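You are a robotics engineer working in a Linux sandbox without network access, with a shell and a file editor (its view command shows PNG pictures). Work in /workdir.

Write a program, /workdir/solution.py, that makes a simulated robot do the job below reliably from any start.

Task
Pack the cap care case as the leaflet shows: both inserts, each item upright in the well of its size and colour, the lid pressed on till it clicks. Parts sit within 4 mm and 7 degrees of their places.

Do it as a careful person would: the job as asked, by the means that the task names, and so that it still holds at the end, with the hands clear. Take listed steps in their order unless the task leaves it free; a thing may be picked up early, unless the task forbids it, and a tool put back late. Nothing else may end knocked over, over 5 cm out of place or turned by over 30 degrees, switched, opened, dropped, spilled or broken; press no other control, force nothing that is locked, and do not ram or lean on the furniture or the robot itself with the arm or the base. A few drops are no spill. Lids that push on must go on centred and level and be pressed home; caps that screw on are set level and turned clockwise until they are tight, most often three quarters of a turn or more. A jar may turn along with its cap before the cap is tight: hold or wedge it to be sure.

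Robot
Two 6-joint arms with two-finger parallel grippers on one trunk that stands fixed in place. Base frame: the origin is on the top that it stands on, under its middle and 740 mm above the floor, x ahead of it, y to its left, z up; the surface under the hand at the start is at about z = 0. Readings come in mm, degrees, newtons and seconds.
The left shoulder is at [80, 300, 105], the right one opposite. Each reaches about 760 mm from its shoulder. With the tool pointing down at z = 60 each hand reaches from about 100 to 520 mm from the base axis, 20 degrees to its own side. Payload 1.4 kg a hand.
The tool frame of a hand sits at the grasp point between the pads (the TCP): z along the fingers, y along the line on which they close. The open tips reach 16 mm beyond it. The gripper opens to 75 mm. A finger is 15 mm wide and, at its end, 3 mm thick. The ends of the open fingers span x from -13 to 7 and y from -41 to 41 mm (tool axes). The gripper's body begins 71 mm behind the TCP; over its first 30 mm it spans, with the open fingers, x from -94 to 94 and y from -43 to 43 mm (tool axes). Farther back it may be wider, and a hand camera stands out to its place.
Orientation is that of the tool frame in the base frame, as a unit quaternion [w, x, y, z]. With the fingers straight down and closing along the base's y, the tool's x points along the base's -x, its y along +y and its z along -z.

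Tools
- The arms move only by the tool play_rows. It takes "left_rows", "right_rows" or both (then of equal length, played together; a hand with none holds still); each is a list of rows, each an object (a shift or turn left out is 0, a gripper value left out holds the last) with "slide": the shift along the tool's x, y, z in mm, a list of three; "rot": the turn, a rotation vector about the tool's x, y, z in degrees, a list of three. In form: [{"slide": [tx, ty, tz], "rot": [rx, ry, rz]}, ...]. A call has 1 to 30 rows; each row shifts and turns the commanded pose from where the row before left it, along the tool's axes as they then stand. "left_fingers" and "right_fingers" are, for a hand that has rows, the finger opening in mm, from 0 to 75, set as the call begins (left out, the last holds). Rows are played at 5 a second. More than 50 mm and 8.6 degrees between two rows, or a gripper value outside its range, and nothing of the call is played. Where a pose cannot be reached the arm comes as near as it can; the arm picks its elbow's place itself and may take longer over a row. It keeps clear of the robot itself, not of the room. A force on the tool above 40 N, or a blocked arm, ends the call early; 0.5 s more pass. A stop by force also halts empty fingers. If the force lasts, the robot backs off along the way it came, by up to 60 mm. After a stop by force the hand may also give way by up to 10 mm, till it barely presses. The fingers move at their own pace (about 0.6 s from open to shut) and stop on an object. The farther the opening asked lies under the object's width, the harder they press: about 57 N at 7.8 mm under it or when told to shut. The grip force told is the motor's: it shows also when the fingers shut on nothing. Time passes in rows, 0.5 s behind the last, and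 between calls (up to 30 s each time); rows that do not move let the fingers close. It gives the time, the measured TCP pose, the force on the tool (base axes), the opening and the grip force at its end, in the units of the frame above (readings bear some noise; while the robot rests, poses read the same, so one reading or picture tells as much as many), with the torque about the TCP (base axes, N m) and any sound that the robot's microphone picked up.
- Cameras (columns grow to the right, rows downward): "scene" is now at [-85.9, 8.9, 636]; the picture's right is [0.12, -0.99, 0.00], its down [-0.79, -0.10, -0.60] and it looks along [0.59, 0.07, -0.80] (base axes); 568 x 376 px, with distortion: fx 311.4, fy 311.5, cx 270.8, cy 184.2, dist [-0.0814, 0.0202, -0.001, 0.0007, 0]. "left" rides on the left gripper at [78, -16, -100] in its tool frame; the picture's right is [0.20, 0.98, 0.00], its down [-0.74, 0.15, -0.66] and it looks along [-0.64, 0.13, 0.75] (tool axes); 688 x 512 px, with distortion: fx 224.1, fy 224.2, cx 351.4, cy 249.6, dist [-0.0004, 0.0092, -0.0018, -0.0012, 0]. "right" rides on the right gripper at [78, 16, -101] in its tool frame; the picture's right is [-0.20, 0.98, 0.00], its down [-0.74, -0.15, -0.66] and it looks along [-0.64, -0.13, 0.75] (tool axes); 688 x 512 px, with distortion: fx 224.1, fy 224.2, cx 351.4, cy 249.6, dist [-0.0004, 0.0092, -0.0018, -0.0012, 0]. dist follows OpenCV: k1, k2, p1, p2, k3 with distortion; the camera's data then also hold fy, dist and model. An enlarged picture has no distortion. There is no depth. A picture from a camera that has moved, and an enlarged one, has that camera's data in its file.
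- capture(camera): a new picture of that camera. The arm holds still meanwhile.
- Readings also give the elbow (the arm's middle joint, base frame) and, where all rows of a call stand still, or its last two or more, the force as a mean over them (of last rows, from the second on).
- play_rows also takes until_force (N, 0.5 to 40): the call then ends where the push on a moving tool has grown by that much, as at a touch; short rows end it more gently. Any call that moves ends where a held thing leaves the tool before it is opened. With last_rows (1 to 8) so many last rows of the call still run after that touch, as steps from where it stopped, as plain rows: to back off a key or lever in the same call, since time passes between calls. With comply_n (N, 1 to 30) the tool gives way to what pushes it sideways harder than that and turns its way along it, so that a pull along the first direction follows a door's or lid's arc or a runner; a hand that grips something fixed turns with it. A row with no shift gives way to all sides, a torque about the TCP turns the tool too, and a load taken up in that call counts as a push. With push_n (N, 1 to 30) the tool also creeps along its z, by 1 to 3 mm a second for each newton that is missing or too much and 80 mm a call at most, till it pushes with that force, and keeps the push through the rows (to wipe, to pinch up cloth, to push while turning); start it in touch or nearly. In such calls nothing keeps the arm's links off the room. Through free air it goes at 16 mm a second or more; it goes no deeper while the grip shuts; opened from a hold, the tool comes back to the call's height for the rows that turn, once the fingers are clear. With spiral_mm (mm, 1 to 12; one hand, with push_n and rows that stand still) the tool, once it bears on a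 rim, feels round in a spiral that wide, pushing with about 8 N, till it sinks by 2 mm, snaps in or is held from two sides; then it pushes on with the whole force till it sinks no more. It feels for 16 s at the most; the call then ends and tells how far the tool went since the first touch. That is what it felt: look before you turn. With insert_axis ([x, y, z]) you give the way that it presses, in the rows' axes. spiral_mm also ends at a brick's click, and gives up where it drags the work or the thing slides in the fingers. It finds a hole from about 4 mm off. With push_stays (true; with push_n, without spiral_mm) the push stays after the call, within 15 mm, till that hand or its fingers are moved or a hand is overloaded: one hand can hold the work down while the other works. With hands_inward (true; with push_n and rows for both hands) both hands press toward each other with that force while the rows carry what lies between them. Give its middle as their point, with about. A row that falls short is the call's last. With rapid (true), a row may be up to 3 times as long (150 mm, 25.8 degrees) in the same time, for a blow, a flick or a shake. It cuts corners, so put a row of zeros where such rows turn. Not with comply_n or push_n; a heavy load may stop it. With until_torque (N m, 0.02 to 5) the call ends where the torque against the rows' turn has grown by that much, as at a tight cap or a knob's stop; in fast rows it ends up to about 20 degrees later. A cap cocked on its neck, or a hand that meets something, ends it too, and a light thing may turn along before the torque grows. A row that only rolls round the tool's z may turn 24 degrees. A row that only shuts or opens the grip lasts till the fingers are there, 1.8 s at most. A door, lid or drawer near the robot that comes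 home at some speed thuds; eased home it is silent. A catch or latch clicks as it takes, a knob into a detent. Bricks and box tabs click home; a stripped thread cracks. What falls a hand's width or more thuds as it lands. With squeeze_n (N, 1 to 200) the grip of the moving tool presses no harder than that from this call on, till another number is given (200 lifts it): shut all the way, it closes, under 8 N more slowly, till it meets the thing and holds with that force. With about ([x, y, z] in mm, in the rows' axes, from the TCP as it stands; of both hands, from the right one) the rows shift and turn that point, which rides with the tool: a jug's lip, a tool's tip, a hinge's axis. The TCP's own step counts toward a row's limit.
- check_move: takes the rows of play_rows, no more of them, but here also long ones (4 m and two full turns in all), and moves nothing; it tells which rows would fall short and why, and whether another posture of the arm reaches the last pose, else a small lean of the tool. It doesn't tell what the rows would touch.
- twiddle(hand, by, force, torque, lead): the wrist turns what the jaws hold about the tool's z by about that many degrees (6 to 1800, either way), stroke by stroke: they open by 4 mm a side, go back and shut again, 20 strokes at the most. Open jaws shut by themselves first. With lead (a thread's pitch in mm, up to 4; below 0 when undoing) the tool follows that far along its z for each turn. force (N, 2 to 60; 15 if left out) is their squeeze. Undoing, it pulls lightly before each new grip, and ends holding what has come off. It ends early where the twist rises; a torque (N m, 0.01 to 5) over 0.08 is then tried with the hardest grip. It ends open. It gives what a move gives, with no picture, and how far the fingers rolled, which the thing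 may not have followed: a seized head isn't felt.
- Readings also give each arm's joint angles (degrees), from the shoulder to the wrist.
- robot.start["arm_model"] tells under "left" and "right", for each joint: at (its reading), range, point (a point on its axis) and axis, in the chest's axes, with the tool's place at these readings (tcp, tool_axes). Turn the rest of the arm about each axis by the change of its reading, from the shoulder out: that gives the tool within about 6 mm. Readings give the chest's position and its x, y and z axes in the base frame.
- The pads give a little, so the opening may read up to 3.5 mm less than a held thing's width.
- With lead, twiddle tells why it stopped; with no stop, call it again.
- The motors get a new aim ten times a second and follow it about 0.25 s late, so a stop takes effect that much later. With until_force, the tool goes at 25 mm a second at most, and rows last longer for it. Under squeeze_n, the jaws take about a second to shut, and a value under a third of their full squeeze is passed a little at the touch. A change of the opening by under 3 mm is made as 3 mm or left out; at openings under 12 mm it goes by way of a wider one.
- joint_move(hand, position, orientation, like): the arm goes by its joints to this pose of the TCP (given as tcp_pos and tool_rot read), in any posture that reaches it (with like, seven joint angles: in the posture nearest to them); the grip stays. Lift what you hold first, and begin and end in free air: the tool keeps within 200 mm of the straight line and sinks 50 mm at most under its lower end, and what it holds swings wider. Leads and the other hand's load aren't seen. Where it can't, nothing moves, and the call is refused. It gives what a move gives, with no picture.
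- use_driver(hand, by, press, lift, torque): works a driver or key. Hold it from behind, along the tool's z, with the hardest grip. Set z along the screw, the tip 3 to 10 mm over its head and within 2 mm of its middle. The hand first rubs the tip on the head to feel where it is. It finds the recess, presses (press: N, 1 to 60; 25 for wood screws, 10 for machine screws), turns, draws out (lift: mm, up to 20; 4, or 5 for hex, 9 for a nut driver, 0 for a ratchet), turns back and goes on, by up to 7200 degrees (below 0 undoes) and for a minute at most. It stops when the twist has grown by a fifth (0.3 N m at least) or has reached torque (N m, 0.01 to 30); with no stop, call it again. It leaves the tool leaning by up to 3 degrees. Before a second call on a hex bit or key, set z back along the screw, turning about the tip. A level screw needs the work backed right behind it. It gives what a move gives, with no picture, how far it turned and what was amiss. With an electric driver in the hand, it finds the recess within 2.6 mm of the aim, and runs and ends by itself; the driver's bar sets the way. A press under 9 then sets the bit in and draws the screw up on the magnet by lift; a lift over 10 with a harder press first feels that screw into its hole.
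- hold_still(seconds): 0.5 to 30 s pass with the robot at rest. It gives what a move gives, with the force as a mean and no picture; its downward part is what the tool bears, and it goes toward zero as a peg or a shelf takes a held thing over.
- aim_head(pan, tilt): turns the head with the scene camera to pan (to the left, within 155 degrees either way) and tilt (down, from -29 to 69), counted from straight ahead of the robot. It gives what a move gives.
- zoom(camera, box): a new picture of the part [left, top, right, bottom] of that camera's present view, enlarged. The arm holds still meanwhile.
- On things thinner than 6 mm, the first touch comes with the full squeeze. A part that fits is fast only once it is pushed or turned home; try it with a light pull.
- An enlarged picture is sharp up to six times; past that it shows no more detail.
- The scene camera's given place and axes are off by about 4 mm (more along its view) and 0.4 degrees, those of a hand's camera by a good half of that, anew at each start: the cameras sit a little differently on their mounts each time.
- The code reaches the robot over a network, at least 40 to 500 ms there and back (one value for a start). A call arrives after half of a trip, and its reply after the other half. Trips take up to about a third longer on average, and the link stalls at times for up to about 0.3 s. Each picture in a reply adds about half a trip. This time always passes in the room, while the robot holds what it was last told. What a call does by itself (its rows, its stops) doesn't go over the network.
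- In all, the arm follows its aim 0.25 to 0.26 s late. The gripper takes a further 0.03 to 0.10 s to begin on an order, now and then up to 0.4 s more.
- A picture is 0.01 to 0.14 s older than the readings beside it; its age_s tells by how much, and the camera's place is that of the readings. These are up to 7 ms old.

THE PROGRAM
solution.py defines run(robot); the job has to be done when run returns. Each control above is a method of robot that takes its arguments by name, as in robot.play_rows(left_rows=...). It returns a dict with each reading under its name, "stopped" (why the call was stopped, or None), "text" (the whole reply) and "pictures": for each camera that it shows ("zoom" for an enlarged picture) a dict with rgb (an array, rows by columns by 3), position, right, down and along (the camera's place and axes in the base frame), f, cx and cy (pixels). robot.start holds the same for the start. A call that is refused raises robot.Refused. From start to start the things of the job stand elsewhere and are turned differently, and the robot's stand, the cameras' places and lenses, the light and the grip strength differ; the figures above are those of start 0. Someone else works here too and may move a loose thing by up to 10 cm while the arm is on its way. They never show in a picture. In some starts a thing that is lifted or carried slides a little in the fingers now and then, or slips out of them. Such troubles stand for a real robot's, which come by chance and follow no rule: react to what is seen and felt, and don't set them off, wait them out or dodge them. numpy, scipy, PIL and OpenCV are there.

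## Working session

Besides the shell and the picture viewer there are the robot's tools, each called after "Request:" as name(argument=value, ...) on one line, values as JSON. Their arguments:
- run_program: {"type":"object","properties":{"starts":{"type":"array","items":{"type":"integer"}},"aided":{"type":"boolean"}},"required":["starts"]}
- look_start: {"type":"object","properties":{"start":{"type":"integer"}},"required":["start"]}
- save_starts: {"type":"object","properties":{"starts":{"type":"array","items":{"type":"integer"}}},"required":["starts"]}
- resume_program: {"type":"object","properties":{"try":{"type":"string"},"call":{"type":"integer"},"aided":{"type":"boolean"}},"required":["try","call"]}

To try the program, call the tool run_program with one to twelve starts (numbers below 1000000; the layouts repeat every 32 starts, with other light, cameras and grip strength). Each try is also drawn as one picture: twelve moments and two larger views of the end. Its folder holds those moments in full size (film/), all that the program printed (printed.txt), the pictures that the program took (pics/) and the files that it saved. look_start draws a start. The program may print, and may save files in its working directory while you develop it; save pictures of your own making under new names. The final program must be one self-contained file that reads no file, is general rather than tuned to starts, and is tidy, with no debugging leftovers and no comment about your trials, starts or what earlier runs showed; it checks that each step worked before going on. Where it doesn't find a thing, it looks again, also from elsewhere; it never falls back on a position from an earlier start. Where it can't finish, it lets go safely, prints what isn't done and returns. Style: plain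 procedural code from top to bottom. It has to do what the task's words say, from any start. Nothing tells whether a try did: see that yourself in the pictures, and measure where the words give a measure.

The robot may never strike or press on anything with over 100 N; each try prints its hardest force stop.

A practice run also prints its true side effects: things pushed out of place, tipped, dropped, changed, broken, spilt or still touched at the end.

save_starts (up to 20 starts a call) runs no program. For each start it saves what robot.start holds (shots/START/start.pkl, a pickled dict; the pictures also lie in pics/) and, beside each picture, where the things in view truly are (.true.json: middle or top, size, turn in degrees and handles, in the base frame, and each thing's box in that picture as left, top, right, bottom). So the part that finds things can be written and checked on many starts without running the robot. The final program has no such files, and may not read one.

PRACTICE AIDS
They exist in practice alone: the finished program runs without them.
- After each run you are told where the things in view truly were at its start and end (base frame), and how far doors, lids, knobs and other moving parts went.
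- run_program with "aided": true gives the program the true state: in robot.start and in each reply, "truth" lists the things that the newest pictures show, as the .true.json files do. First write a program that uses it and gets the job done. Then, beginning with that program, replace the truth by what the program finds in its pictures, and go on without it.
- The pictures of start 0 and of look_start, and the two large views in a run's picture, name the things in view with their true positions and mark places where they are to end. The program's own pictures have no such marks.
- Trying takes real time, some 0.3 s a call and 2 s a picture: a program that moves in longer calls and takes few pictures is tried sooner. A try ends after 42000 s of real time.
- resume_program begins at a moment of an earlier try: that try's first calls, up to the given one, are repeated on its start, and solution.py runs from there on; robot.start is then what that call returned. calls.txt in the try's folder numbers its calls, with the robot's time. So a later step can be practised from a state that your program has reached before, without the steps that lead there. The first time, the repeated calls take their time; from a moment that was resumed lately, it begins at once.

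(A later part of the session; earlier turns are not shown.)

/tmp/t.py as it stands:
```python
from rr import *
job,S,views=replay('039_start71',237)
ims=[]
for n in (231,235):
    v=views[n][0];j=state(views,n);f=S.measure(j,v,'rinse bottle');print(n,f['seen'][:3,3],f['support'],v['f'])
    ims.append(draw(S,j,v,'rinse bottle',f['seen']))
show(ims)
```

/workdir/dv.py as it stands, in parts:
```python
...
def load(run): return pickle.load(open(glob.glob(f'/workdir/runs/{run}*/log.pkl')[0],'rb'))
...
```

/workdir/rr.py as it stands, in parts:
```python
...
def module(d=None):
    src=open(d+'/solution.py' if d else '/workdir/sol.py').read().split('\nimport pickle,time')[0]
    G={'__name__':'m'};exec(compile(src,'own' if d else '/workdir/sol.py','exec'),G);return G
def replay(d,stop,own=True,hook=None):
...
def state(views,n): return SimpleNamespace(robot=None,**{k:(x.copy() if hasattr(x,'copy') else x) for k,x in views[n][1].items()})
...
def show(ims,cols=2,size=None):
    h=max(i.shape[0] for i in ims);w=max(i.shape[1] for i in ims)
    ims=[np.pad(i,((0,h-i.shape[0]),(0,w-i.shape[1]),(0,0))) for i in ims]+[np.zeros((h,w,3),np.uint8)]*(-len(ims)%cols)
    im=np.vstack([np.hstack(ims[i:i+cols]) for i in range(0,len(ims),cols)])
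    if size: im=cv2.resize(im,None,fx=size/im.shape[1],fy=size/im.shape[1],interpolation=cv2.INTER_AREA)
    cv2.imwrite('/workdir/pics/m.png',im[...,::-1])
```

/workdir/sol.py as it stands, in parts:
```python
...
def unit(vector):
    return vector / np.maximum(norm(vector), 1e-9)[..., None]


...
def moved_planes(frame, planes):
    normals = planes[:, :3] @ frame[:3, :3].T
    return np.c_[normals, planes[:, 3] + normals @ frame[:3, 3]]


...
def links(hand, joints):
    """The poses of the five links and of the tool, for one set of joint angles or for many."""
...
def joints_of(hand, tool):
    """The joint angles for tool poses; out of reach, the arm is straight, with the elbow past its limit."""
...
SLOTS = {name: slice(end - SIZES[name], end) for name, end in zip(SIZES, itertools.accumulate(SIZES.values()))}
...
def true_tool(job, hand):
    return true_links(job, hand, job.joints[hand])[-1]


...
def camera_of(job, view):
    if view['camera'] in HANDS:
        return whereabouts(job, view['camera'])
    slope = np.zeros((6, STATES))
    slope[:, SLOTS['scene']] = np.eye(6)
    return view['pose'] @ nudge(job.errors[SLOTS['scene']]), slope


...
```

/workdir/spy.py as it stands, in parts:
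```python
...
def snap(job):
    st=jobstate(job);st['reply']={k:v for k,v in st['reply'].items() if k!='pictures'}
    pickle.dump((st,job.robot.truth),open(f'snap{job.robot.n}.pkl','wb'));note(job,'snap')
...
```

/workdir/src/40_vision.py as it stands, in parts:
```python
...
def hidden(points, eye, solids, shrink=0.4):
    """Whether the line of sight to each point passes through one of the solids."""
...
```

```bash
cd /workdir; cat src/40_vision.py src/50_find.py
```

```text
# ---------------------------------------------------------------- matching a thing to a picture

GRAZING = 0.12  # a face seen flatter than this cosine mirrors what lies behind it


def pixels(view, points):
    """Where points, given in the camera's axes, appear in the picture."""
    depth = np.maximum(points[..., 2], 1.0)
    x, y = np.clip(points[..., 0] / depth, -2.5, 2.5), np.clip(points[..., 1] / depth, -2.5, 2.5)
    if 'dist' in view:
        k1, k2, p1, p2 = view['dist'][:4]
        r2 = x * x + y * y
        swell = 1 + k1 * r2 + k2 * r2 * r2
        x, y = x * swell + 2 * p1 * x * y + p2 * (r2 + 2 * x * x), y * swell + p1 * (r2 + 2 * y * y) + 2 * p2 * x * y
    return np.stack([view['cx'] + view['f'] * x, view['cy'] + view.get('fy', view['f']) * y], -1)


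def probe(image, places):
    """The image's values at places between its pixels."""
    count = places.size // 2
    flat = np.zeros((count // 256 + 1, 256, 2), np.float32)
    flat.reshape(-1, 2)[:count] = places.reshape(-1, 2)
    values = cv2.remap(image, flat, None, cv2.INTER_LINEAR).reshape((-1,) + image.shape[2:])
    return values[:count].reshape(places.shape[:-1] + image.shape[2:])


def blurred(view, blur):
    """The picture's tones (log of the colour, balanced on the table's wood), smoothed by so many pixels."""
    if blur not in view['tones']:
        view['tones'][blur] = np.log(cv2.GaussianBlur(view['image'], (0, 0), blur) + 20)
    return view['tones'][blur]


def hidden(points, eye, solids, shrink=0.4):
    """Whether the line of sight to each point passes through one of the solids."""
    out = np.zeros(len(points), bool)
    for planes in solids:
        start = points @ planes[:, :3].T - planes[:, 3] + shrink
        slope = (eye - points) @ planes[:, :3].T
        cross = -start / np.where(np.abs(slope) < 1e-9, 1e-9, slope)
        enter = np.where(slope <= -1e-9, cross, 0).max(1, initial=0)
        leave = np.where(slope > -1e-9, cross, 1).min(1, initial=1)
        out |= enter < leave
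    return out


def features(view, shape, seen, blockers):
    """The edge points and colour spots of a shape that show when its pose in the camera's axes is seen."""
    back = inverse(seen)
    eye, table = back[:3, 3], shape['edges']
    core, along, across, face, other, contrast = (table[:, i:i + 3] for i in range(0, 18, 3))
    sight = unit(eye - core)
    first, second = (face * sight).sum(1), (other * sight).sum(1)
    outline = (first > GRAZING) != (second > GRAZING)
    sideways = unit(np.cross(along, sight))
    sideways *= np.sign((sideways * across).sum(1))[:, None]
    across = np.where(outline[:, None], sideways, across)
    flat = (face * other).sum(1) > 0.9
    weight = np.where(outline, 1.0, table[:, 19]) * (np.maximum(first, second) > np.where(flat, 0.25, GRAZING))
    rows = [np.c_[core + across * table[:, 18:19], along, across, contrast, weight, outline]]
    for radius, heights in shape['flanks']:
        swing = np.degrees(np.arccos(min(1.0, radius / max(norm(eye[:2]), 1e-6))))
        for sign in (-1, 1):
            normal = spin(2, sign * swing) @ unit(eye * [1, 1, 0])
            rest = np.tile([*UP, *normal, 0, 0, 0, 1, 1], (len(heights), 1))
            rows.append(np.c_[radius * normal + heights[:, None] * UP, rest])
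    edges = np.vstack(rows)
    edges = edges[edges[:, 12] > 0]
    spots = shape['spots']
    spots = spots[(unit(eye - spots[:, :3]) * spots[:, 3:6]).sum(1) > 0.3]
    solids = [moved_planes(back, planes) for planes in blockers]
    found, total = [], 0
    for table in (edges, spots):
        table = table[~hidden(table[:, :3], eye, shape['solids'][shape['clear']:], shape['shrink'])]
        total = total or max(len(table), 1)
        points = carry(seen, table[:, :3])
        free = (probe(view['free'], pixels(view, points)) > 0.99) & (points[:, 2] > 20)
        found.append(table[free & ~hidden(table[:, :3], eye, solids, -0.5)])
    edges, spots = found
    places = pixels(view, carry(seen, edges[:, :3]))
    run = pixels(view, carry(seen, edges[:, :3] + 0.1 * edges[:, 3:6])) - places
    normals = unit(run[:, ::-1] * [1, -1])
    away = pixels(view, carry(seen, edges[:, :3] + 0.1 * edges[:, 6:9])) - places
    normals *= np.sign((normals * away).sum(1))[:, None]
    return dict(points=edges[:, :3], across=edges[:, 6:9], contrast=edges[:, 9:12], weight=edges[:, 12],
                outline=edges[:, 13], places=places, normals=normals, spots=spots, seen=seen, share=len(edges) / total)


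def likeness(tones, colour, upward=1.0):
    """From 0 to 1: how well tones fit a colour on a face that looks upward by so much, allowing for shade and gloss."""
    wanted = tone(colour, np.asarray(upward)[..., None])
    gap = tones - wanted
    light = gap.mean(-1)
    gap = gap - light[..., None]
    hue = wanted - wanted.mean(-1, keepdims=True)
    strength = norm(hue)
    fade = (gap * unit(hue)).sum(-1)
    off = np.maximum((gap * gap).sum(-1) - fade ** 2, 0)
    miss = (off / (0.085 + 0.1 * strength) ** 2 + (fade / (0.11 + 0.28 * strength)) ** 2
            + (light / (0.4 + 0.12 * (upward < 0.5))) ** 2)
    return np.exp(-0.5 * miss)


def strength_of(change, contrast):
    """How strongly a change of tone looks like the edge: along its contrast where that is known."""
    return np.where(norm(contrast) > 0, (change * contrast).sum(-1), norm(change))


def match(view, marks, poses, blur):
    """A smooth score for each of many poses."""
    tones = blurred(view, blur)
    pick = slice(None, None, 1 + len(marks['points']) // 160)
    places = pixels(view, carry(poses, marks['points'][pick]))
    step = 1.2 * blur * marks['normals'][pick]
    change = strength_of(probe(tones, places + step) - probe(tones, places - step), marks['contrast'][pick])
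    weight = marks['weight'][pick] * (probe(view['free'], places) > 0.99)
    score = (change / (np.abs(change) + 0.15) * weight).sum(1) / marks['weight'][pick].sum()
    return score + (0.15 if view['camera'] in HANDS else 0.5) * colour_fit(view, marks, poses, blur)


def colour_fit(view, marks, poses, blur):
    spots = marks['spots'][::1 + len(marks['spots']) // 80]
    if not len(spots):
        return 0.5
    upward = spots[:, 3:6] @ (view['pose'] @ marks['seen'])[2, :3]
    tones = probe(blurred(view, min(blur, 1.4)), pixels(view, carry(poses, spots[:, :3])))
    return (likeness(tones, spots[:, 6:], upward).sum(-1) + 0.5) / (len(spots) + 1)


def find_edges(view, marks, reach):
    """For each edge point: how far along its normal the picture's edge lies, and how sure that is."""
    offsets = np.arange(-reach - 1.0, reach + 1.01, 0.5)
    line = marks['places'][:, None] + offsets[:, None] * marks['normals'][:, None]
    side = marks['normals'][:, None, ::-1] * [1, -1]
    profile = sum(probe(view['smooth'], line + k * side) for k in (-1, 0, 1)) / 3
    change = (profile[:, 2:] - profile[:, :-2]) / (profile.mean(1, keepdims=True) + 20)
    strength = strength_of(change, marks['contrast'][:, None])
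    offsets = offsets[1:-1]
    peak = (strength[:, 1:-1] >= strength[:, :-2]) & (strength[:, 1:-1] > strength[:, 2:])
    peak &= probe(view['free'], line[:, 2:-2]) > 0.5
    best = np.argmax(strength[:, 1:-1] * peak * np.exp(-(offsets[1:-1] / reach) ** 2), 1) + 1
    rows = np.arange(len(best))
    before, top, after = strength[rows, best - 1], strength[rows, best], strength[rows, best + 1]
    good = peak[rows, best - 1] & (top > 0.012)
    shift = offsets[best] + good * 0.25 * (before - after) / np.minimum(before - 2 * top + after, -1e-9)
    return shift, good * top ** 2 / (top ** 2 + 0.035 ** 2)


def slopes(view, marks, seen):
    """How each edge point moves along its normal with a step of the pose, or as the outline swells."""
    shifted = np.concatenate([carry(seen @ nudge(0.01 * np.eye(6)), marks['points']),
                              carry(seen, marks['points'] + 0.01 * marks['across'] * marks['outline'][:, None])[None]])
    return ((pixels(view, shifted) - marks['places']) * marks['normals']).sum(-1).T / 0.01


def scout(view, marks, root, doubt, random):
    """The best match in a narrowing random search; root spans the steps that are in doubt, by so many pixels."""
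    steps, width = np.zeros((1, 6)), 1.2
    while doubt * width > 1.0:
        count = 900 if len(steps) == 1 and doubt > 5 else 240
        steps = np.vstack([steps, steps[np.arange(count) % len(steps)] + width * random.normal(size=(count, 6))])
        blur = 2.8 if doubt * width > 8 else 1.4 if doubt * width > 2.5 else 0.8
        score = match(view, marks, marks['seen'] @ nudge(steps @ root.T), blur) - 0.002 * (steps ** 2).sum(1)
        steps, width = steps[np.argsort(-score)[:5]], width * 0.45
    return marks['seen'] @ nudge(root @ steps[0])


def settle(view, shape, guess, spread, seen, blockers, reaches):
    """Draw a pose onto the picture's edges, sought within ever fewer pixels; the outline may swell a little."""
    prior = np.zeros((7, 7))
    prior[:6, :6] = np.linalg.inv(spread)
    prior[6, 6] = 1 / (0.08 + 0.2 * seen[2, 3] / view['f']) ** 2
    for reach in reaches:
        marks = features(view, shape, seen, blockers)
        if len(marks['points']) < 12:
            return None
        shift, sure = find_edges(view, marks, reach)
        slope = slopes(view, marks, seen)
        so_far, step = np.append(step_of(inverse(guess) @ seen), 0), np.zeros(7)
        for tight in (reach, reach / 2, reach / 2.5, reach / 2.5):
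            miss = shift - slope @ step
            weight = sure * marks['weight'] / (1 + (miss / tight) ** 2) ** 2
            weight = weight / (0.4 ** 2 * (1 + weight.sum() / 40))
            information = slope.T @ (slope * weight[:, None])
            step = np.linalg.solve(information + prior, slope.T @ (weight * shift) - prior @ so_far)
        evidence, start = slope.T @ (weight * shift), seen
        seen = seen @ nudge(step[:6])
    swell = information[:6, 6] / (information[6, 6] + prior[6, 6])
    met = sure * np.exp(-0.5 * (miss / (0.7 + 0.15 * view['f'] / seen[2, 3])) ** 2)
    normals = marks['normals']
    spans = [np.linalg.det(normals.T @ (normals * (marks['weight'] * part)[:, None])) for part in (met, 1)]
    support = np.sqrt(max(spans[0], 0) / (spans[1] + 1))
    return dict(seen=seen, start=start, information=information[:6, :6] - np.outer(swell, information[6, :6]),
                evidence=evidence[:6] - swell * evidence[6], support=support, share=marks['share'],
                quality=support * float(colour_fit(view, marks, seen, 0.8)) ** 0.5,
                merit=support - 0.002 * (so_far + step)[:6] @ prior[:6, :6] @ (so_far + step)[:6])


def locate(view, shape, guess, spread, blockers, rounds):
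    """Fit a thing's pose in the camera's axes, from a guess with the covariance spread; the best of some rounds.

    Gives the pose, the information matrix of the picture alone and a quality from 0 to 1, or None.
    """
    random, fits = np.random.default_rng(0), []
    marks = features(view, shape, guess, blockers)
    if len(marks['points']) < 12:
        return None
    root = np.linalg.cholesky(spread)
    doubt = np.percentile(norm(slopes(view, marks, guess)[:, :6] @ root), 80)
    for count in range(min(rounds, 1 + int(doubt))):
        reaches = (12.0, 8.0) * (count % 2) + (4.0, 3.0, 2.0, 2.0)
        fits.append(settle(view, shape, guess, spread, scout(view, marks, root, doubt, random), blockers, reaches))
    return max(filter(None, fits), key=lambda fit: fit['merit'], default=None)


# ---------------------------------------------------------------- finding things

PENS = [name for name in ITEMS if ITEMS[name][6] == 'pen']
LARGE = ['care case', 'case lid', 'grey insert', 'green insert', 'leaflet']
SMALL = sorted(ITEMS, key=lambda name: name == 'black fabric pen')
NEEDED = SMALL + LARGE[:4]
IN_RACK = lifted(np.eye(4), 4.0)
SURE, CERTAIN = 0.52, 0.7


def tones_at(job, view, points, blur=1.4):
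    """The tones that a view shows at points of the base frame, and whether they lie in it."""
    places, inside = shown(job, view, points)
    return probe(blurred(view, blur), places), inside


def taken(job, name, points, margin=5):
    """Whether points of the table lie under some other thing."""
    out = np.zeros(len(points), bool)
    for other in set(job.frames) - {name, 'pen rack'}:
        shape, frame = SHAPES[other], where(job, other)
        local = np.abs(carry(inverse(frame), points) - shape['middle'])
        out |= (local < np.array([shape['a'], shape['b'] or shape['a'], shape['height'] / 2 + 8]) + margin).all(1)
    return out


def colour_score(job, view, name, poses, step):
    """How well a view shows a thing's colours at each of these poses, and other colours round its top."""
    shape = SHAPES[name]
    height, a, b, colour = shape['patch']
    spots = shape['spots'][::1 + len(shape['spots']) // 45]
    tones, inside = tones_at(job, view, carry(poses, spots[:, :3]))
    eye = carry(inverse(poses), [camera_of(job, view)[0][:3, 3]])
    facing = inside & ((unit(eye - spots[:, :3]) * spots[:, 3:6]).sum(-1) > 0.3)
    score = (likeness(tones, spots[:, 6:], spots[:, 5]) * facing).sum(1) / (facing.sum(1) + 2)
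    for grow, sign in ((-1, 0.5), (1.5, -0.7)):
        points = contour(a + grow * step, b and b + grow * step, (a + b) / 5)[0] + height * UP
        tones, inside = tones_at(job, view, carry(poses, points))
        score += sign * (likeness(tones, COLOURS[colour]) * inside).sum(1) / (inside.sum(1) + 2)
    return score


def prospects(job, view, name, rest, centre, radius):
    """The likeliest poses, with their scores, of a thing that rests so: one for each blob of its colour."""
    shape = SHAPES[name]
    height, a, b, colour = shape['patch']
    size, level = min(a, b or a), (height + rest[2, 3]) * UP
    step = float(np.clip(size / 5, 3, 7))
    grid = table_grid(step, centre, radius)
    tones, inside = tones_at(job, view, grid + level)
    like = likeness(tones, COLOURS[colour]) * inside
    blob = (cv2.GaussianBlur(like, (0, 0), 0.45 * size / step)
            - 0.7 * cv2.GaussianBlur(like, (0, 0), 1.6 * max(a, b) / step))
    cells = grid.reshape(-1, 3)[np.argsort(-blob.ravel())[:min(4000, (blob > 0.05).sum())]]
    solids = view['arms'] + job.walls + solids_of(job, set(job.frames) - {name, 'case lid'})
    cells = cells[~hidden(cells + level, camera_of(job, view)[0][:3, 3], solids, 3) & ~taken(job, name, cells)]
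    pitch = np.clip(500 / max(a, b), 6, 20)
    yaws = np.arange(-12, 13, 4) if name == 'leaflet' else np.arange(0, shape['period'] or 1, pitch)
    found = []
    while len(cells) and len(found) < (3 if name in BAYS else 10):
        distance = norm(cells - cells[0])
        near = cells[distance < 5.5 * step]
        poses = (standing(near[:, :1], near[:, 1:2], yaws) @ rest).reshape(-1, 4, 4)
        score = colour_score(job, view, name, poses, step)
        found.append((score.max(), poses[np.argmax(score)], view, rest))
        cells = cells[distance >= max(5.5 * step, size)]
    return found


def rests_of(name):
    """The ways in which a thing may rest with its middle over the origin: upright first, then on its sides."""
    shape = SHAPES[name]
    sides = [(spin(1, 90), shape['a']), (spin(0, 90), shape['b'])][:1 + bool(shape['b'])] if name in ITEMS else []
    return [np.eye(4)] + [pose(half * UP, turn) @ pose(-shape['middle']) for turn, half in sides]


def rummage(job, view, name):
    """The likeliest poses, with their scores, of a thing that may have fallen: on the table, or askew on something."""
    shape, camera = SHAPES[name], camera_of(job, view)[0]
    rows, columns = view['rgb'].shape[:2]
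    sight = camera[:3, :3] @ [columns / 2 - view['cx'], rows / 2 - view['cy'], view['f']]
    pixel = -camera[2, 3] / sight[2]
    back, centre = inverse(camera), camera[:3, 3] + pixel * sight
    cells = table_grid(4 * pixel, centre, 250).reshape(-1, 3)
    cells = cells[shown(job, view, cells)[1]]
    raised = taken(job, name, cells, 5 + shape['a'] * (name not in ITEMS))
    found = []
    for rest, level in itertools.product(rests_of(name), (0, CASE_FLOOR + INSERT_TOP)):
        places = cells[raised if level else ~taken(job, name, cells, 0)] + level * UP
        period = shape['period'] if lean_of(rest) < 45 else 360
        for yaw in np.arange(0, period or 1, np.clip(500 / shape['extent'], 6, 15)) if len(places) else ():
            turned = standing(0, 0, yaw) @ rest
            marks = features(view, shape, back @ pose(centre + level * UP) @ turned, ())
            if len(marks['points']) >= 12:
                score = match(view, marks, back @ pose(places) @ turned, 2.0)
                found.append((score.max(), pose(places[np.argmax(score)]) @ turned, view, None if level else rest))
    found.sort(key=lambda option: -option[0])
    resting = [option for option in found if option[3] is not None]
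    return resting[:20] + [option for option in found if option[3] is None][:10]


def try_pose(job, view, name, guess, rest):
    """A sighting of a thing near a guess, as (quality, pose, rest); without a rest it may lie anyhow."""
    shape, camera = SHAPES[name], camera_of(job, view)[0]
    turn = 4 if shape['extent'] > 60 else 10 * bool(shape['period'] or lean_of(guess) > 45)
    believe(job, name, guess, doubt_of(guess, 2 + shape['extent'] / 25, turn, *((6, 10) if rest is None else ())))
    fit = measure(job, view, name)
    del job.frames[name], job.parents[name]
    if not fit:
        return 0.0, guess, rest
    frame = camera @ fit['seen']
    if rest is not None:
        foot = frame @ inverse(rest)
        sight = foot[:3, 3] - camera[:3, 3]
        x, y, _ = foot[:3, 3] - sight * foot[2, 3] / min(sight[2], -1)
        frame = standing(x, y, yaw_of(foot)) @ rest
    return fit['quality'] * min(1, 0.4 + fit['share']) - 0.06 * (rest is None), frame, rest


def find(job, views, name, centre=None, radius=None):
    """The sightings of a thing that stands upright, best first."""
    rest, found = IN_RACK if name in PENS else np.eye(4), []
    options = [option for view in views for option in prospects(job, view, name, rest, centre, radius)]
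    for _, frame, view, _ in sorted(options, key=lambda option: -option[0])[:8]:
        for turn in (0, 180) if name in BAYS else [0]:
            found.append(try_pose(job, view, name, frame @ standing(0, 0, turn), rest))
        if max(sight[0] for sight in found) > CERTAIN:
            break
    return sorted(found, key=lambda sight: -sight[0])


def adopt(job, camera, name, sights, least):
    """Believe the best of a camera's sightings if it is good enough; the camera looks closely at doubtful ones."""
    shape, places, closer = SHAPES[name], [], []
    sights = sorted(sights, key=lambda sight: -sight[0])
    if name in ITEMS and least < CERTAIN and sights and sights[0][0] < CERTAIN:
        for quality, frame, rest in sights:
            middle = carry(frame, [shape['middle']])[0]
            if quality > 0.3 and len(places) < 3 and all(norm(middle - place) > 25 for place in places):
                places.append(middle)
                view = look(job, camera, middle, shape['extent'] + 45)
                near = [sight for sight in sights if norm(carry(sight[1], [shape['middle']])[0] - middle) < 25][:6]
                again = max([try_pose(job, view, name, *sight[1:]) for sight in near], key=lambda sight: sight[0])
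                closer.append(again if again[0] else (quality, frame, rest))
    quality, frame, rest = max(closer or sights, key=lambda sight: sight[0], default=(0, None, None))
    if quality > least:
        believe(job, name, frame, doubt_of(frame, 5, 3, *((6, 5) if rest is None else ())))


def wood_map(job, views, grid):
    """For points of the table: above zero where the views show wood, below where they show something else."""
    points = grid.reshape(-1, 3)
    score, count = np.zeros(len(points)), np.zeros(len(points))
    for view in views:
        places, bare = bare_points(job, view, points)
        tones = probe(blurred(view, 1.4), places[bare])
        warmth = tones[:, 0] - tones[:, 2]
        tint = np.abs(tones[:, 0] - tones[:, 1] - 0.38 * warmth)
        score[bare] += np.clip(np.minimum(warmth - 0.39, 0.17 - tint) / 0.08, -1, 1)
        count[bare] += 1
    return (score / np.maximum(count, 1)).reshape(grid.shape[:-1])


def find_walls(job, views):
    """The walls stand where the table's wood ends, ahead and to either side."""
    job.walls, grid = [], table_grid(5, np.zeros(3), 1000)[200:]
    score, xs, ys = wood_map(job, views, grid), grid[:, 0, 0], grid[0, :, 1]
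    score[taken(job, None, grid.reshape(-1, 3), -5).reshape(score.shape)] = 1
    across = score[xs < 600].sum(0)
    right, left = ys[::-1][np.argmax(np.cumsum(across[::-1]))], ys[np.argmax(np.cumsum(across))]
    back = xs[np.argmax(np.cumsum(score[:, (ys > right) & (ys < left)].sum(1)))]
    for name in set(job.frames) - {'leaflet', 'pen rack'}:
        x, y, _ = carry(where(job, name), body_balls(name)[:, :3]).T
        back, right, left = max(back, x.max() + 6), min(right, y.min() - 6), max(left, y.max() + 6)
    job.walls = [box_planes((back, -1500, -50), (1500, 1500, 1000)),
                 box_planes((-500, -1500, -50), (1500, right, 1000)),
                 box_planes((-500, left, -50), (1500, 1500, 1000))]


def label_side(job, view):
    """A view's vote on whether the case's label is at the side taken for its front; louder if that shows well."""
    frame, eye = where(job, 'care case'), camera_of(job, view)[0][:3, 3]
    side = -np.sign(carry(inverse(frame), [eye])[0, 1])
    xs = np.r_[np.linspace(-48, 48, 25), np.linspace(-140, -70, 12), np.linspace(70, 140, 12)]
    points = carry(frame, [(x, -side * 99.5, z) for z in (6, 9, 12) for x in xs])
    places, inside = shown(job, view, points)
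    inside &= ~hidden(points, eye, solids_of(job, job.frames) + view['arms'], 0)
    light, label = probe(blurred(view, 0.8), places)[:, 0], np.abs(np.tile(xs, 3)) < 60
    if min((inside & label).sum(), (inside & ~label).sum()) < 20:
        return 0.0
    along, up = unit(places[24] - places[0]), places[2 * len(xs) + 12] - places[12]
    contrast = np.percentile(light[inside & label], 75) - np.percentile(light[inside & ~label], 75)
    return side * (along[0] * up[1] - along[1] * up[0]) ** 2 * np.clip(contrast - 0.25, -0.25, 0.25)


def observe(job, view, names, least=0.5):
    """Refine what is believed of these things from a view; gives those that it confirmed."""
    confirmed = []
    for name in names:
        fit = measure(job, view, name) if in_sight(job, view, name) else None
        if fit and fit['quality'] > least and fit['share'] > 0.3:
            learn(job, view, name, fit, doubt_of(where(job, name), 2, 2), name)
            confirmed.append(name)
    return confirmed


def in_sight(job, view, name):
    return name in job.frames and shown(job, view, carry(where(job, name), [SHAPES[name]['middle']]))[1][0]
```

View /workdir/pics/m.png

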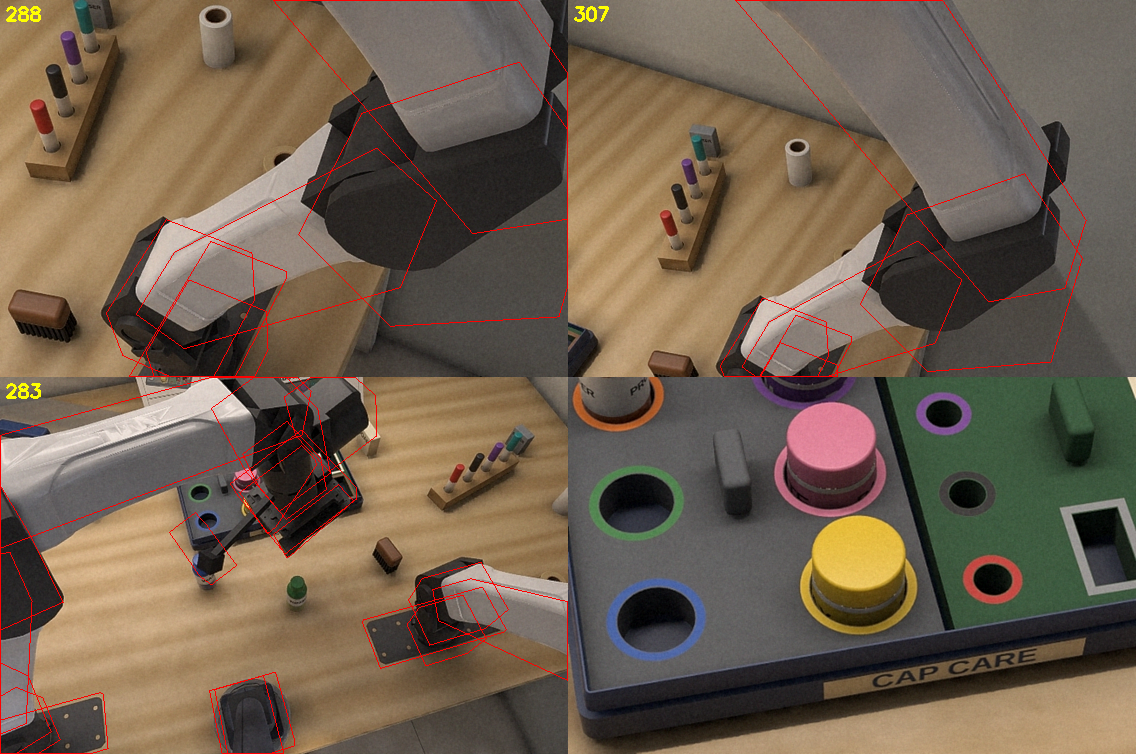

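```bash
cd /workdir; cat rr.py; cat t.py; cat h8.py; cat e19.py; cat spy.py; ls -d runs/047* 2>/dev/null | head -20; ls
```

```text
"""replay a logged dev run offline up to a call: job,G,views = replay(rundir, n)"""
import pickle,glob,os,json,re,sys,time,cv2,numpy as np
from types import SimpleNamespace
np.set_printoptions(precision=1,suppress=True,linewidth=170)
class End(Exception): pass
def picfile(f):
    j=json.load(open(f[:-4]+'.json'));j['rgb']=cv2.imread(f)[...,::-1].copy();return j
class Player:
    class Refused(Exception): pass
    def __init__(s,d,n0,stop):
        s.log=pickle.load(open(d+'/log.pkl','rb'));s.start=s.log[0][2];s.n=n0;s.stop=stop;s.truth={}
        files=sorted([f for f in glob.glob(d+'/pics/*.png') if not os.path.basename(f).startswith('000')],key=lambda f:int(os.path.basename(f).split('_')[0]))
        s.files=dict(zip([i for i,l in enumerate(s.log) if l[0] in('zoom','capture')],files))
        for l in s.log[:n0+1]: s.truth.update({t['name']:t for t in l[2].get('truth',[])})
    def __getattr__(s,k):
        def f(**kw):
            if s.n>=s.stop or s.n+1>=len(s.log): raise End()
            if s.log[s.n+1][0]!=k: print('DIVERGED at',s.n+1,k,s.log[s.n+1][0]);raise End()
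            s.n+=1;r=dict(s.log[s.n][2]);s.truth.update({t['name']:t for t in r.get('truth',[])})
            if k in('zoom','capture'): r['pictures']={'zoom' if k=='zoom' else kw['camera']:picfile(s.files[s.n])}
            return r
        return f
def module(d=None):
    src=open(d+'/solution.py' if d else '/workdir/sol.py').read().split('\nimport pickle,time')[0]
    G={'__name__':'m'};exec(compile(src,'own' if d else '/workdir/sol.py','exec'),G);return G
def replay(d,stop,own=True,hook=None):
    d=d if '/' in d else '/workdir/runs/'+d
    G=module(d if own else None)
    snaps=[n for n in (int(re.findall(r'snap(\d+)',f)[0]) for f in glob.glob(d+'/snap*.pkl')) if n<stop]
    n0=max(snaps,default=0);p=Player(d,n0,stop)
    job=G['new_job'](p)
    if n0:
        vars(job).update(pickle.load(open(f'{d}/snap{n0}.pkl','rb'))[0]);G['survey']=lambda job:True
    views={};vo=G['view_of']
    def view_of(job,*a):
        v=vo(job,*a);views[p.n]=(v,{k:(x.copy() if hasattr(x,'copy') else x) for k,x in vars(job).items() if k!='robot'},dict(p.truth));return v
    G['view_of']=view_of;G['new_job']=lambda r:job
    if hook: hook(G,job)
    try: G['run'](p)
    except End: pass
    return job,SimpleNamespace(**G),views
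def state(views,n): return SimpleNamespace(robot=None,**{k:(x.copy() if hasattr(x,'copy') else x) for k,x in views[n][1].items()})
def draw(S,job,view,name,seen,img=None,col=(255,0,0),k=1):
    img=cv2.resize(view['rgb'],None,fx=k,fy=k,interpolation=cv2.INTER_CUBIC) if img is None else img
    m=S.features(view,S.SHAPES[name],seen,S.blockers_of(job,view,name,seen))
    for p in m['places']: cv2.circle(img,tuple(np.int32(((p+.5)*k-.5)*16)),14,col,-1,cv2.LINE_AA,4)
    return img
def show(ims,cols=2,size=None):
    h=max(i.shape[0] for i in ims);w=max(i.shape[1] for i in ims)
    ims=[np.pad(i,((0,h-i.shape[0]),(0,w-i.shape[1]),(0,0))) for i in ims]+[np.zeros((h,w,3),np.uint8)]*(-len(ims)%cols)
    im=np.vstack([np.hstack(ims[i:i+cols]) for i in range(0,len(ims),cols)])
    if size: im=cv2.resize(im,None,fx=size/im.shape[1],fy=size/im.shape[1],interpolation=cv2.INTER_AREA)
    cv2.imwrite('/workdir/pics/m.png',im[...,::-1])
from rr import *
d='/workdir/runs/047_start139'
job,S,views=replay(d,316)
ims=[]
print(sorted(views)[-22:])
def overlay(n,grow=0):
    v=views[n][0];j=state(views,n);cam=S.camera_of(j,v)[0];H,W=v['rgb'].shape[:2]
    u,w=np.meshgrid(np.arange(W),np.arange(H));rays=np.stack([(u-v['cx'])/v['f'],(w-v['cy'])/v['f'],u*0+1],-1).reshape(-1,3)@cam[:3,:3].T
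    P=cam[:3,3]+S.unit(rays)*1200
    im=v['rgb'].copy()
    for i,s in enumerate(v['arms']):
        m=S.hidden(P,cam[:3,3],[s],0).reshape(H,W)
        cv2.drawContours(im,cv2.findContours(np.uint8(m),cv2.RETR_LIST,cv2.CHAIN_APPROX_NONE)[0],-1,(255,0,0),1)
    cv2.putText(im,str(n),(5,20),0,.6,(255,255,0),2);return im
last=max(k for k in views if k<=314)
ims=[overlay(288),overlay(307),overlay(283),views[last][0]['rgb']]
print([ (k,views[k][0]['camera']) for k in views if k>=308], state(views,288).joints, job.robot.log[287][2]['right_joint angles'], state(views,288).errors[S.SLOTS['right']])
show(ims,2)
from rp import *
ORDER=[n for n in ITEMS if n!='lint refill' and n not in PENS]+['lint refill']+PENS+['case lid']
def tiltof(G): return float(np.degrees(np.arctan2(-G[2,0],-G[2,2])))
def sim(s,verbose=False):
    job,T=loadjob(rundir(s,'01[567]'));out=[];t0=time.time();job.mishaps=[]
    job.walls[0][3,3]=-740;job.walls[1][1,3]-=10*(s in(43,45))
    if s==52: believe(job,"lint refill",standing(349,-680),np.eye(6))
    for n in sorted(BAYS,key=lambda n:-(where(job,'care case')@place_of(n)[1])[1,3])+ORDER:
        for hop in range(4):
            t=time.time();leg=plan(job,n);p,l=place_of(n)
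            if leg is None:
                g=grips_of(n)
                ok=[[int((station(job,h,n,g,f,gp).costs<NEVER).sum()) for h in HANDS] for f,gp,ls in ((where(job,n),GAPE,LEANS if n in LARGE else (0,)),(where(job,p)@l,RELEASE,(0,)))]
                out.append(f'FAIL {n} {ok} at {where(job,n)[:2,3].round()} {yaw_of(where(job,n)):.0f}');believe(job,n,where(job,p)@l,np.eye(6),p);break
            lean=abs(np.degrees(np.arcsin(leg.grip[2,1])))
            done=leg.parent==p and norm(leg.target[:3,3]-l[:3,3])<1 and (n not in BAYS or abs(yaw_of(leg.target))<1)
            if verbose: print(n,leg.hand,'tilt',round(tiltof(leg.grip)),'lean',round(lean),'w',leg.width,'cost',round(leg.cost,1),leg.parent,leg.lift,leg.rise,round(time.time()-t,1))
            elif not done or leg.cost>5 or lean>1: out.append(f'{n[:5]}:{"" if done else "R" if leg.parent is None else "B"}{leg.hand[0]} t{tiltof(leg.grip):.0f}{f" L{lean:.0f}" if lean>1 else ""} c{leg.cost:.1f}')
            believe(job,n,where(job,leg.parent)@leg.target,np.eye(6),leg.parent)
            if done: break
        job.packed.append(n)
    print(s,s%32,f'{time.time()-t0:.0f}s',' | '.join(out),flush=True)
if __name__=='__main__':
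    for s in sys.argv[1:]: sim(int(s),len(sys.argv)==2)

_run,_survey=run,survey
def run(robot):
    global new_job,survey
    job,res=begin(robot)
    new_job=lambda r: job
    def survey(job):
        if res: return True
        r=_survey(job);print('missing',[n for n in NEEDED if n not in job.frames]);snap(job);return r
    try: _run(robot)
    finally: print(job.robot.n);finish(job)


import pickle,time,traceback,os,glob
np.set_printoptions(precision=1,suppress=True,linewidth=170)
class Spy:
    """dev only: logs every call"""
    def __init__(s,robot,n=0): s.r=robot;s.n=n;s.start=robot.start;s.Refused=robot.Refused;s.log=[('start',{},robot.start)];s.truth={t['name']:t for t in robot.start.get('truth',[])};s.job=None
    def __getattr__(s,k):
        def f(**kw):
            s.n+=1
            r=getattr(s.r,k)(**kw);s.log.append((k,kw,{a:b for a,b in r.items() if a!='pictures' or KEEP}))
            for t in r.get('truth',[]):
                o=s.truth.get(t['name']);j=s.job
                if o and j and norm(np.subtract(o['centre'],t['centre']))>2.5 and t['name']!=getattr(j,'now',None):
                    note(j,'MOVED',t['name'],o['centre'],o['yaw'],'->',t['centre'],t['yaw'],'tilt',t['tilt'])
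                s.truth[t['name']]=t
            if s.job and r.get('stopped'): note(s.job,'STOP',r['stopped'][:110])
            if s.job:
                for l in r.get('text','').split('\n'):
                    if any(w in l for w in ('sound','would','short','click','thud','left the','heard')) and l!=r.get('stopped'): note(s.job,'TEXT',l[:160])
            return r
        return f
KEEP=False
_new_job=new_job
def tpose(t): return standing(t['centre'][0],t['centre'][1],t['yaw'],t['foot_top_z'][0])
def jobstate(job): return {k:v for k,v in vars(job).items() if k!='robot'}
def snap(job):
    st=jobstate(job);st['reply']={k:v for k,v in st['reply'].items() if k!='pictures'}
    pickle.dump((st,job.robot.truth),open(f'snap{job.robot.n}.pkl','wb'));note(job,'snap')
def begin(robot):
    """fresh job, or the one saved at the call that this run resumes from"""
    if robot.start.get('time_s',1)==0:
        job=_new_job(Spy(robot));job.robot.job=job
        return job,False
    d,n=open('/workdir/resume.txt').read().split()
    st,T=pickle.load(open(f'/workdir/runs/{d}/snap{n}.pkl','rb'))
    spy=Spy(robot,int(n));spy.truth.update(T)
    job=SimpleNamespace(robot=spy,**{**jobstate(_new_job(spy)),**st}) if 'pictures' in robot.start and len(robot.start['pictures'])==3 else SimpleNamespace(robot=spy,**{'park':PARK,'mishaps':[],'alarms':[],'clicked':False,'last_seen':{},**st})
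    spy.job=job
    return job,True
def finish(job):
    pickle.dump(job.robot.log,open('log.pkl','wb'));pickle.dump((jobstate(job),job.robot.truth),open('job.pkl','wb'))
def note(job,*a):
    with open('notes.txt','a') as f: print(f'[{job.robot.n}]',*a,file=f)
def tru(job,n):
    t=job.robot.truth.get(n);return t and (t['centre'],t['yaw'],t['tilt'])
def tiltof(G): return float(np.degrees(np.arctan2(-G[2,0],-G[2,2])))
_check,_plan,_take,_put,_glide,_pack,_forget,_travel,_centre_on,_measure=check,plan,take,put,glide,pack,forget,travel,centre_on,measure
FITS=[]
def measure(job,view,name,*a,**k):
    f=_measure(job,view,name,*a,**k);FITS.append(f);return f
def check(job,view,name,*a,**k):
    FITS.clear();b=where(job,name);c=camera_of(job,view)[0];st={k:(v.copy() if hasattr(v,'copy') else v) for k,v in jobstate(job).items()}
    r=_check(job,view,name,*a,**k)
    note(job,'  check' if r else '  CHECK FAILED',view['camera'],name,' '.join(f"{grade(f):.2f}/{f['share']:.1f}" if f else '-' for f in FITS),step_of(inverse(b)@where(job,name)),f"cam {norm(carry(camera_of(job,view)[0]@inverse(c),[b[:3,3]])[0]-b[:3,3]):.1f}")
    if not r or max(map(grade,FITS))<.6:
        st.pop('lenses');st.pop('reply')
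        pickle.dump((st,{k:v for k,v in view.items() if k not in('tones','smooth')},name,a,job.robot.truth.get(name)),open(f'weak{job.robot.n}_{name[:4]}.pkl','wb'))
    return r
def plan(job,name,*a,**k):
    t=time.process_time();leg=_plan(job,name,*a,**k)
    if leg: note(job,'PLAN',name,leg.hand,'held' if leg.start is None else '',f'tilt {tiltof(leg.grip):.0f} lean {np.degrees(np.arcsin(leg.grip[2,1])):.0f} w {leg.width:.0f} cost {leg.cost:.1f}',leg.parent,leg.target[:3,3],f'{time.process_time()-t:.0f}s',tru(job,name),where(job,name)[:3,3])
    else: note(job,'NO PLAN',name,tru(job,name),where(job,name)[:3,3])
    return leg
def take(job,leg):
    job.leg=None;r=_take(job,leg);note(job,'take' if r else 'TAKE FAILED',job.openings[leg.hand],tru(job,leg.name),step_of(inverse(leg.grip)@grip_on(job,leg)) if leg.name in job.frames else '');return r
def put(job,leg):
    job.leg=leg;r=_put(job,leg);job.leg=None;note(job,'put' if r else 'PUT FAILED',tru(job,leg.name),where(job,leg.name)[:3,3] if leg.name in job.frames else '');return r
def glide(job,hand,tools,*a,**k):
    leg=getattr(job,'leg',None);m=lambda:step_of(inverse(where(job,leg.parent)@leg.target)@where(job,leg.name))
    on=leg and job.parents.get(leg.name)==hand and (leg.parent is None or leg.parent in job.frames)
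    if on: b=m();want=step_of(inverse(where(job,leg.parent)@leg.target)@np.reshape(tools,(-1,4,4))[-1]@inverse(grip_on(job,leg)))[2]
    r=_glide(job,hand,tools,*a,**k)
    if on: note(job,f'  glide to {want:.0f}',b,'->',m(),job.reply[hand+'_ft_force'])
    else: note(job,'  glide err',step_of(inverse(np.reshape(tools,(-1,4,4))[-1])@true_tool(job,hand)))
    return r
def travel(job,hand,goal,*a,**k):
    r=_travel(job,hand,goal,*a,**k)
    if not r: note(job,'TRAVEL FAILED',hand,goal,job.joints[hand])
    return r
_doubt_at=doubt_at
def doubt_at(job,*a):
    r=_doubt_at(job,*a);note(job,f"  doubt {r:.1f}");return r
def forget(job,name): note(job,'FORGET',name,tru(job,name));_forget(job,name)
def pack(job,name):
    job.now=name;r=_pack(job,name);job.now=None;note(job,'PACKED' if r else 'NOT PACKED',name,tru(job,name));snap(job);return r
_search=search
def search(job,name):
    t=time.process_time();r=_search(job,name);f=where(job,name) if r else None
    note(job,'SEARCH',name,f'{time.process_time()-t:.0f}s',tru(job,name),r and (carry(f,[SHAPES[name]['middle']])[0],round(float(lean_of(f)))));return r

_home=home_already
def home_already(job,name,last):
    FITS.clear();r=_home(job,name,last)
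    if FITS: note(job,'NOTE home_already',name,r,[f and (round(f['quality'],2),round(f['share'],2)) for f in FITS])
    return r
_patrol=patrol
def patrol(job,view,names):
    if names is ITEMS:
        note(job,'inspect',[(n[:5],)+((round(float(f['quality']),2),round(f['share'],1)) if f else ()) for n in names for f in [_measure(job,view,n)]])
    _patrol(job,view,names)
_let_go=let_go
def let_go(job): note(job,'NOTE let_go',[n for n in job.frames if job.parents[n] in HANDS]);_let_go(job)
_case_shifted=case_shifted
def case_shifted(job):
    FITS.clear();r=_case_shifted(job);note(job,'NOTE case_shifted',r,[round(float(grade(f)),2) for f in FITS],where(job,'care case')[:2,3],tru(job,'care case'));return r
runs/047_start136
runs/047_start138
runs/047_start139
runs/047_start140
runs/047_start141
runs/047_start142
runs/047_start143
runs/047_start144
runs/047_start145
runs/047_start146
runs/047_start147
runs/047_start148
a1.py
a2.pkl
a2.py
a3.py
big.py
build.sh
col.py
col2.py
ds.py
dv.py
dv2.py
e1.py
e10.py
e11.py
e12.py
e13.py
e14.py
e15.py
e16.py
e17.py
e18.py
e19.py
e2.py
e20.py
e21.py
e22.py
e23.py
e3.py
e4.py
e5.py
e6.py
e7.py
e8.py
e9.py
e_tmp.py
ed.py
exp_lib.py
g1.py
g10.py
g11.py
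g2.py
g3.py
g4.py
g5.py
g6.py
g7.py
g8.py
g9.py
gfit.pkl
gfit0.pkl
gfit1.pkl
guard.pkl
h1.py
h10.py
h11.py
h12.py
h13.py
h14.py
h2.py
h3.py
h4.py
h5.py
h6.py
h7.py
h8.py
h9.py
held.pkl
k1.py
k2.py
kin.py
kin0.py
lg.py
mont.py
mp.py
ns.sh
o0.txt
o1.txt
p.py
pics
resume.txt
rp.py
rr.py
runs
s1.py
search1.pkl
shots
sol.py
sol_before_tidy.py
solution.py
spy.py
src
src_035
src_038
src_040
src_042
src_045
start0
sv.py
t.py
t1.py
t2.py
t3.py
t4.py
tab.py
trk.py
wk.py
xl.py
```

```bash
cd /workdir; cat > t.py <<'E'
import pickle,glob,re,numpy as np
from rr import *
G=module();S=SimpleNamespace(**G)
for d in sorted(glob.glob('runs/047_start*'))+sorted(glob.glob('runs/042_start*')):
    fs=sorted(glob.glob(d+'/snap*.pkl'),key=lambda f:int(re.findall(r'snap(\d+)',f)[0]))
    if not fs: continue
    out=[]
    for f in (fs[0],fs[len(fs)//3],fs[-1]):
        st=pickle.load(open(f,'rb'))[0];e=st['errors']
        out.append(' '.join(str(e[S.SLOTS[h]][10:13].round().astype(int)) for h in S.HANDS))
    print(d[5:],' | '.join(out), e[:6].round(1))
E
OMP_NUM_THREADS=1 python t.py
```

```text
047_start136 [-2  3 -1] [-2  1  0] | [-2  4 -1] [ 0  3 -1] | [-2  4 -3] [-1  3 -2] [2.1 6.8 1.9 0.3 0.2 0.4]
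047_start138 [-2  0 -1] [9 0 1] | [-1 -1  0] [11 -1 -3] | [ 0 -2 -1] [12 -1 -4] [ 2.1 -0.2  1.9 -0.1  0.5 -0.5]
047_start139 [ 8 -1  0] [-16   2  -2] | [ 8 -1  0] [-20   5   1] | [12  0 -1] [-20   5   0] [-3.9 -0.2  4.1 -0.1  0.2 -0.1]
047_start140 [6 0 0] [-1 -1  0] | [ 5  0 -1] [ 0  0 -3] | [ 6  0 -2] [ 0  0 -3] [-1.2 -0.8  6.  -0.2  0.2  0.2]
047_start141 [-2 -1  0] [-4  1  0] | [-1 -1  1] [-2  2 -3] | [-1 -1  0] [-2  2 -3] [ 5.7  4.4  6.   0.1 -0.1  0. ]
047_start142 [-4  2  0] [-1 -4 -1] | [-4  0 -1] [-1 -3 -2] | [-4  0  0] [ 0 -3 -2] [ 1.6  2.9  1.7 -0.3 -0.3  0.1]
047_start143 [10  3  1] [-5  2  0] | [17  2 -2] [ 0  4 -3] | [19  2 -6] [ 0  4 -4] [-2.2  0.2  1.   0.3 -0.2  0.1]
047_start144 [-17   2  -3] [-2 -2  1] | [-18   1  -2] [ 1 -3  1] | [-18   0  -2] [ 3 -4 -4] [ 0.4 -0.8  0.7  0.8  0.2  0.1]
047_start145 [ 4 -2  0] [-17  -2  -3] | [ 8 -3 -2] [-24  -4   0] | [ 9 -2 -4] [-25  -4   0] [ 0.4 -0.3  2.5  0.4  0.2 -0.5]
047_start146 [-10   2  -2] [7 1 0] | [-12   2  -1] [10  4 -2] | [-11   2  -2] [11  3 -6] [ 1.9  2.5  0.3 -0.1 -0.   0.2]
047_start147 [12  1  1] [-4 -3 -1] | [17  1 -4] [-2 -3 -2] | [17  1 -5] [-1 -3 -4] [ 0.4 -3.1  5.7  0.4  0.  -0.4]
047_start148 [-9 -1 -1] [-10   0  -1] | [-9 -1 -1] [-10   0  -1] | [-9 -1 -1] [-10   0  -1] [-2.6 -0.9  4.3  0.1 -0.2 -0.1]
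042_start103 [ 2  5 -1] [-10   0  -1] | [ 4  5 -3] [-8  0 -2] | [ 5  5 -3] [-8  1 -2] [ 4.5 -1.2  1.  -0.4 -0.3  0.2]
042_start115 [10  0  2] [-4 -2 -1] | [17  1 -3] [-2 -4 -2] | [17  1 -3] [-1 -4 -4] [-0.7 -0.5 -7.9  0.1 -0.1  0. ]
042_start117 [-3  3  0] [-12   2  -2] | [-4  3  0] [-12   3  -2] | [-3  3 -1] [-13   3  -3] [ 0.4  2.2 -2.2  0.5  0.3 -0.1]
042_start118 [ 4 -2  1] [-15  -3  -2] | [ 8 -4 -3] [-18  -1   0] | [ 9 -3 -4] [-18  -1  -1] [-1.5  2.6 -4.   0.2 -0.1 -0.1]
042_start119 [8 1 1] [1 3 0] | [14 -1 -2] [ 3  5 -4] | [15  0 -3] [ 4  5 -4] [ -0.5  -0.7 -10.2  -0.3   0.    0.3]
042_start120 [5 1 1] [-9 -1 -2] | [5 1 1] [-9 -2 -2] | [ 9  2 -3] [-10  -2  -2] [-0.2  0.7 -2.4 -0.   0.1 -0.2]
042_start122 [6 0 0] [-13   3  -1] | [ 9 -2 -1] [-15   4   1] | [10 -2 -3] [-15   3  -1] [ 3.4  1.9 11.7  0.1 -0.1 -0. ]
042_start123 [-6  0 -1] [-3 -1  0] | [-7 -1  0] [-1 -2 -2] | [-6  0 -2] [-2 -1 -4] [ 0.8  3.4 -6.6  0.1 -0.1  0.1]
042_start124 [1 2 1] [-5 -2 -1] | [ 2  3 -1] [-4 -1 -2] | [ 3  3 -2] [-4  0 -2] [ 0.4 -1.8 11.3 -0.6  0.4 -0.1]
042_start125 [ 5 -1  0] [-1 -2  0] | [ 9 -3 -4] [ 0 -3 -1] | [ 9 -4 -4] [-1 -4 -2] [-1.6  0.3 -1.5 -0.1 -0.1  0. ]
042_start127 [-3 -1 -1] [-8  2 -1] | [-3  0 -2] [-7  2 -3] | [-3  0 -2] [-7  3 -3] [-0.9  4.1  0.1  0.2  0.2 -0. ]
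```

```bash
cd /workdir; cat > t.py <<'E'
from rr import *
ims=[]
def overlay(S,views,n):
    v=views[n][0];j=state(views,n);cam=S.camera_of(j,v)[0];H,W=v['rgb'].shape[:2]
    u,w=np.meshgrid(np.arange(W),np.arange(H));rays=np.stack([(u-v['cx'])/v['f'],(w-v['cy'])/v['f'],u*0+1],-1).reshape(-1,3)@cam[:3,:3].T
    P=cam[:3,3]+S.unit(rays)*1200
    im=v['rgb'].copy()
    for hand in S.HANDS:
        T=S.true_tool(j,hand);q=S.joints_of(hand,T);fr=S.links(hand,q)
        print(n,hand,j.joints[hand],q-j.joints[hand],j.errors[S.SLOTS[hand]][:16])
        for link,box in S.LINK_BOXES:
            m=S.hidden(P,cam[:3,3],[S.moved_planes(fr[link],box)],0).reshape(H,W)
            cv2.drawContours(im,cv2.findContours(np.uint8(m),cv2.RETR_LIST,cv2.CHAIN_APPROX_NONE)[0],-1,(255,0,0),1)
    cv2.putText(im,str(n),(5,20),0,.6,(255,255,0),2);return im
d='/workdir/runs/047_start139'
job,S,views=replay(d,316)
print(job.robot.log[287][2]['right_joint angles'],job.robot.log[287][2]['right_elbow'])
ims=[overlay(S,views,n) for n in (288,307,283,301 if 301 in views else 304)]
show(ims,2)
E
OMP_NUM_THREADS=1 python t.py
```

```text
[0.5, -35.0, 0.0, 79.4, 20.5, 90.6, -0.2] [-71.1, -301.2, 321.0]
288 left [ -1.1 -35.1  79.9  20.4  88.8   0.6] [ 1.9 -0.1  1.2  0.9  1.3 -0.5] [ 0.1 -1.2  0.6  2.5 -0.3  0.4  0.1  0.1 -0.  -0.  11.4  0.2  0.2  0.3 -0.3 -0. ]
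288 right [  0.2 -34.9  79.3  20.6  90.3  -0. ] [ 13.   -2.8  -0.3  -2.3  11.3 -12.6] [ -0.   -0.7   0.4  -4.8   0.3  -5.7   0.1   0.    0.3   0.2 -19.8   5.    1.   -0.5   0.    0. ]
307 left [ -1.1 -35.1  79.9  20.4  88.8   0.6] [ 1.9 -0.1  1.2  0.9  1.3 -0.5] [ 0.1 -1.2  0.6  2.5 -0.3  0.4  0.1  0.1 -0.  -0.  11.4  0.2  0.2  0.3 -0.3 -0. ]
307 right [  0.2 -34.9  79.3  20.6  90.3  -0. ] [ 13.   -2.8  -0.3  -2.3  11.3 -12.6] [ -0.   -0.7   0.4  -4.8   0.3  -5.7   0.1   0.    0.3   0.2 -19.8   5.    1.   -0.5   0.    0. ]
283 left [71.3 29.5 68.4 63.9 92.6  0.2] [-1.3  0.7 -0.3  2.9 -0.3 -1. ] [ 0.1 -1.2  0.6  2.5 -0.3  0.4  0.1  0.1 -0.  -0.  11.4  0.2  0.2  0.3 -0.3 -0. ]
283 right [  0.3 -34.9  79.4  20.6  90.4  -0.1] [ 13.   -2.8  -0.3  -2.4  11.3 -12.7] [ -0.   -0.7   0.4  -4.8   0.3  -5.7   0.1   0.    0.3   0.2 -19.8   5.    1.   -0.5   0.    0. ]
301 left [ -1.1 -35.1  79.9  20.4  88.8   0.6] [ 1.9 -0.1  1.2  0.9  1.3 -0.5] [ 0.1 -1.2  0.6  2.5 -0.3  0.4  0.1  0.1 -0.  -0.  11.4  0.2  0.2  0.3 -0.3 -0. ]
301 right [  0.2 -34.9  79.3  20.6  90.3  -0. ] [ 13.   -2.8  -0.3  -2.3  11.3 -12.6] [ -0.   -0.7   0.4  -4.8   0.3  -5.7   0.1   0.    0.3   0.2 -19.8   5.    1.   -0.5   0.    0. ]
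```

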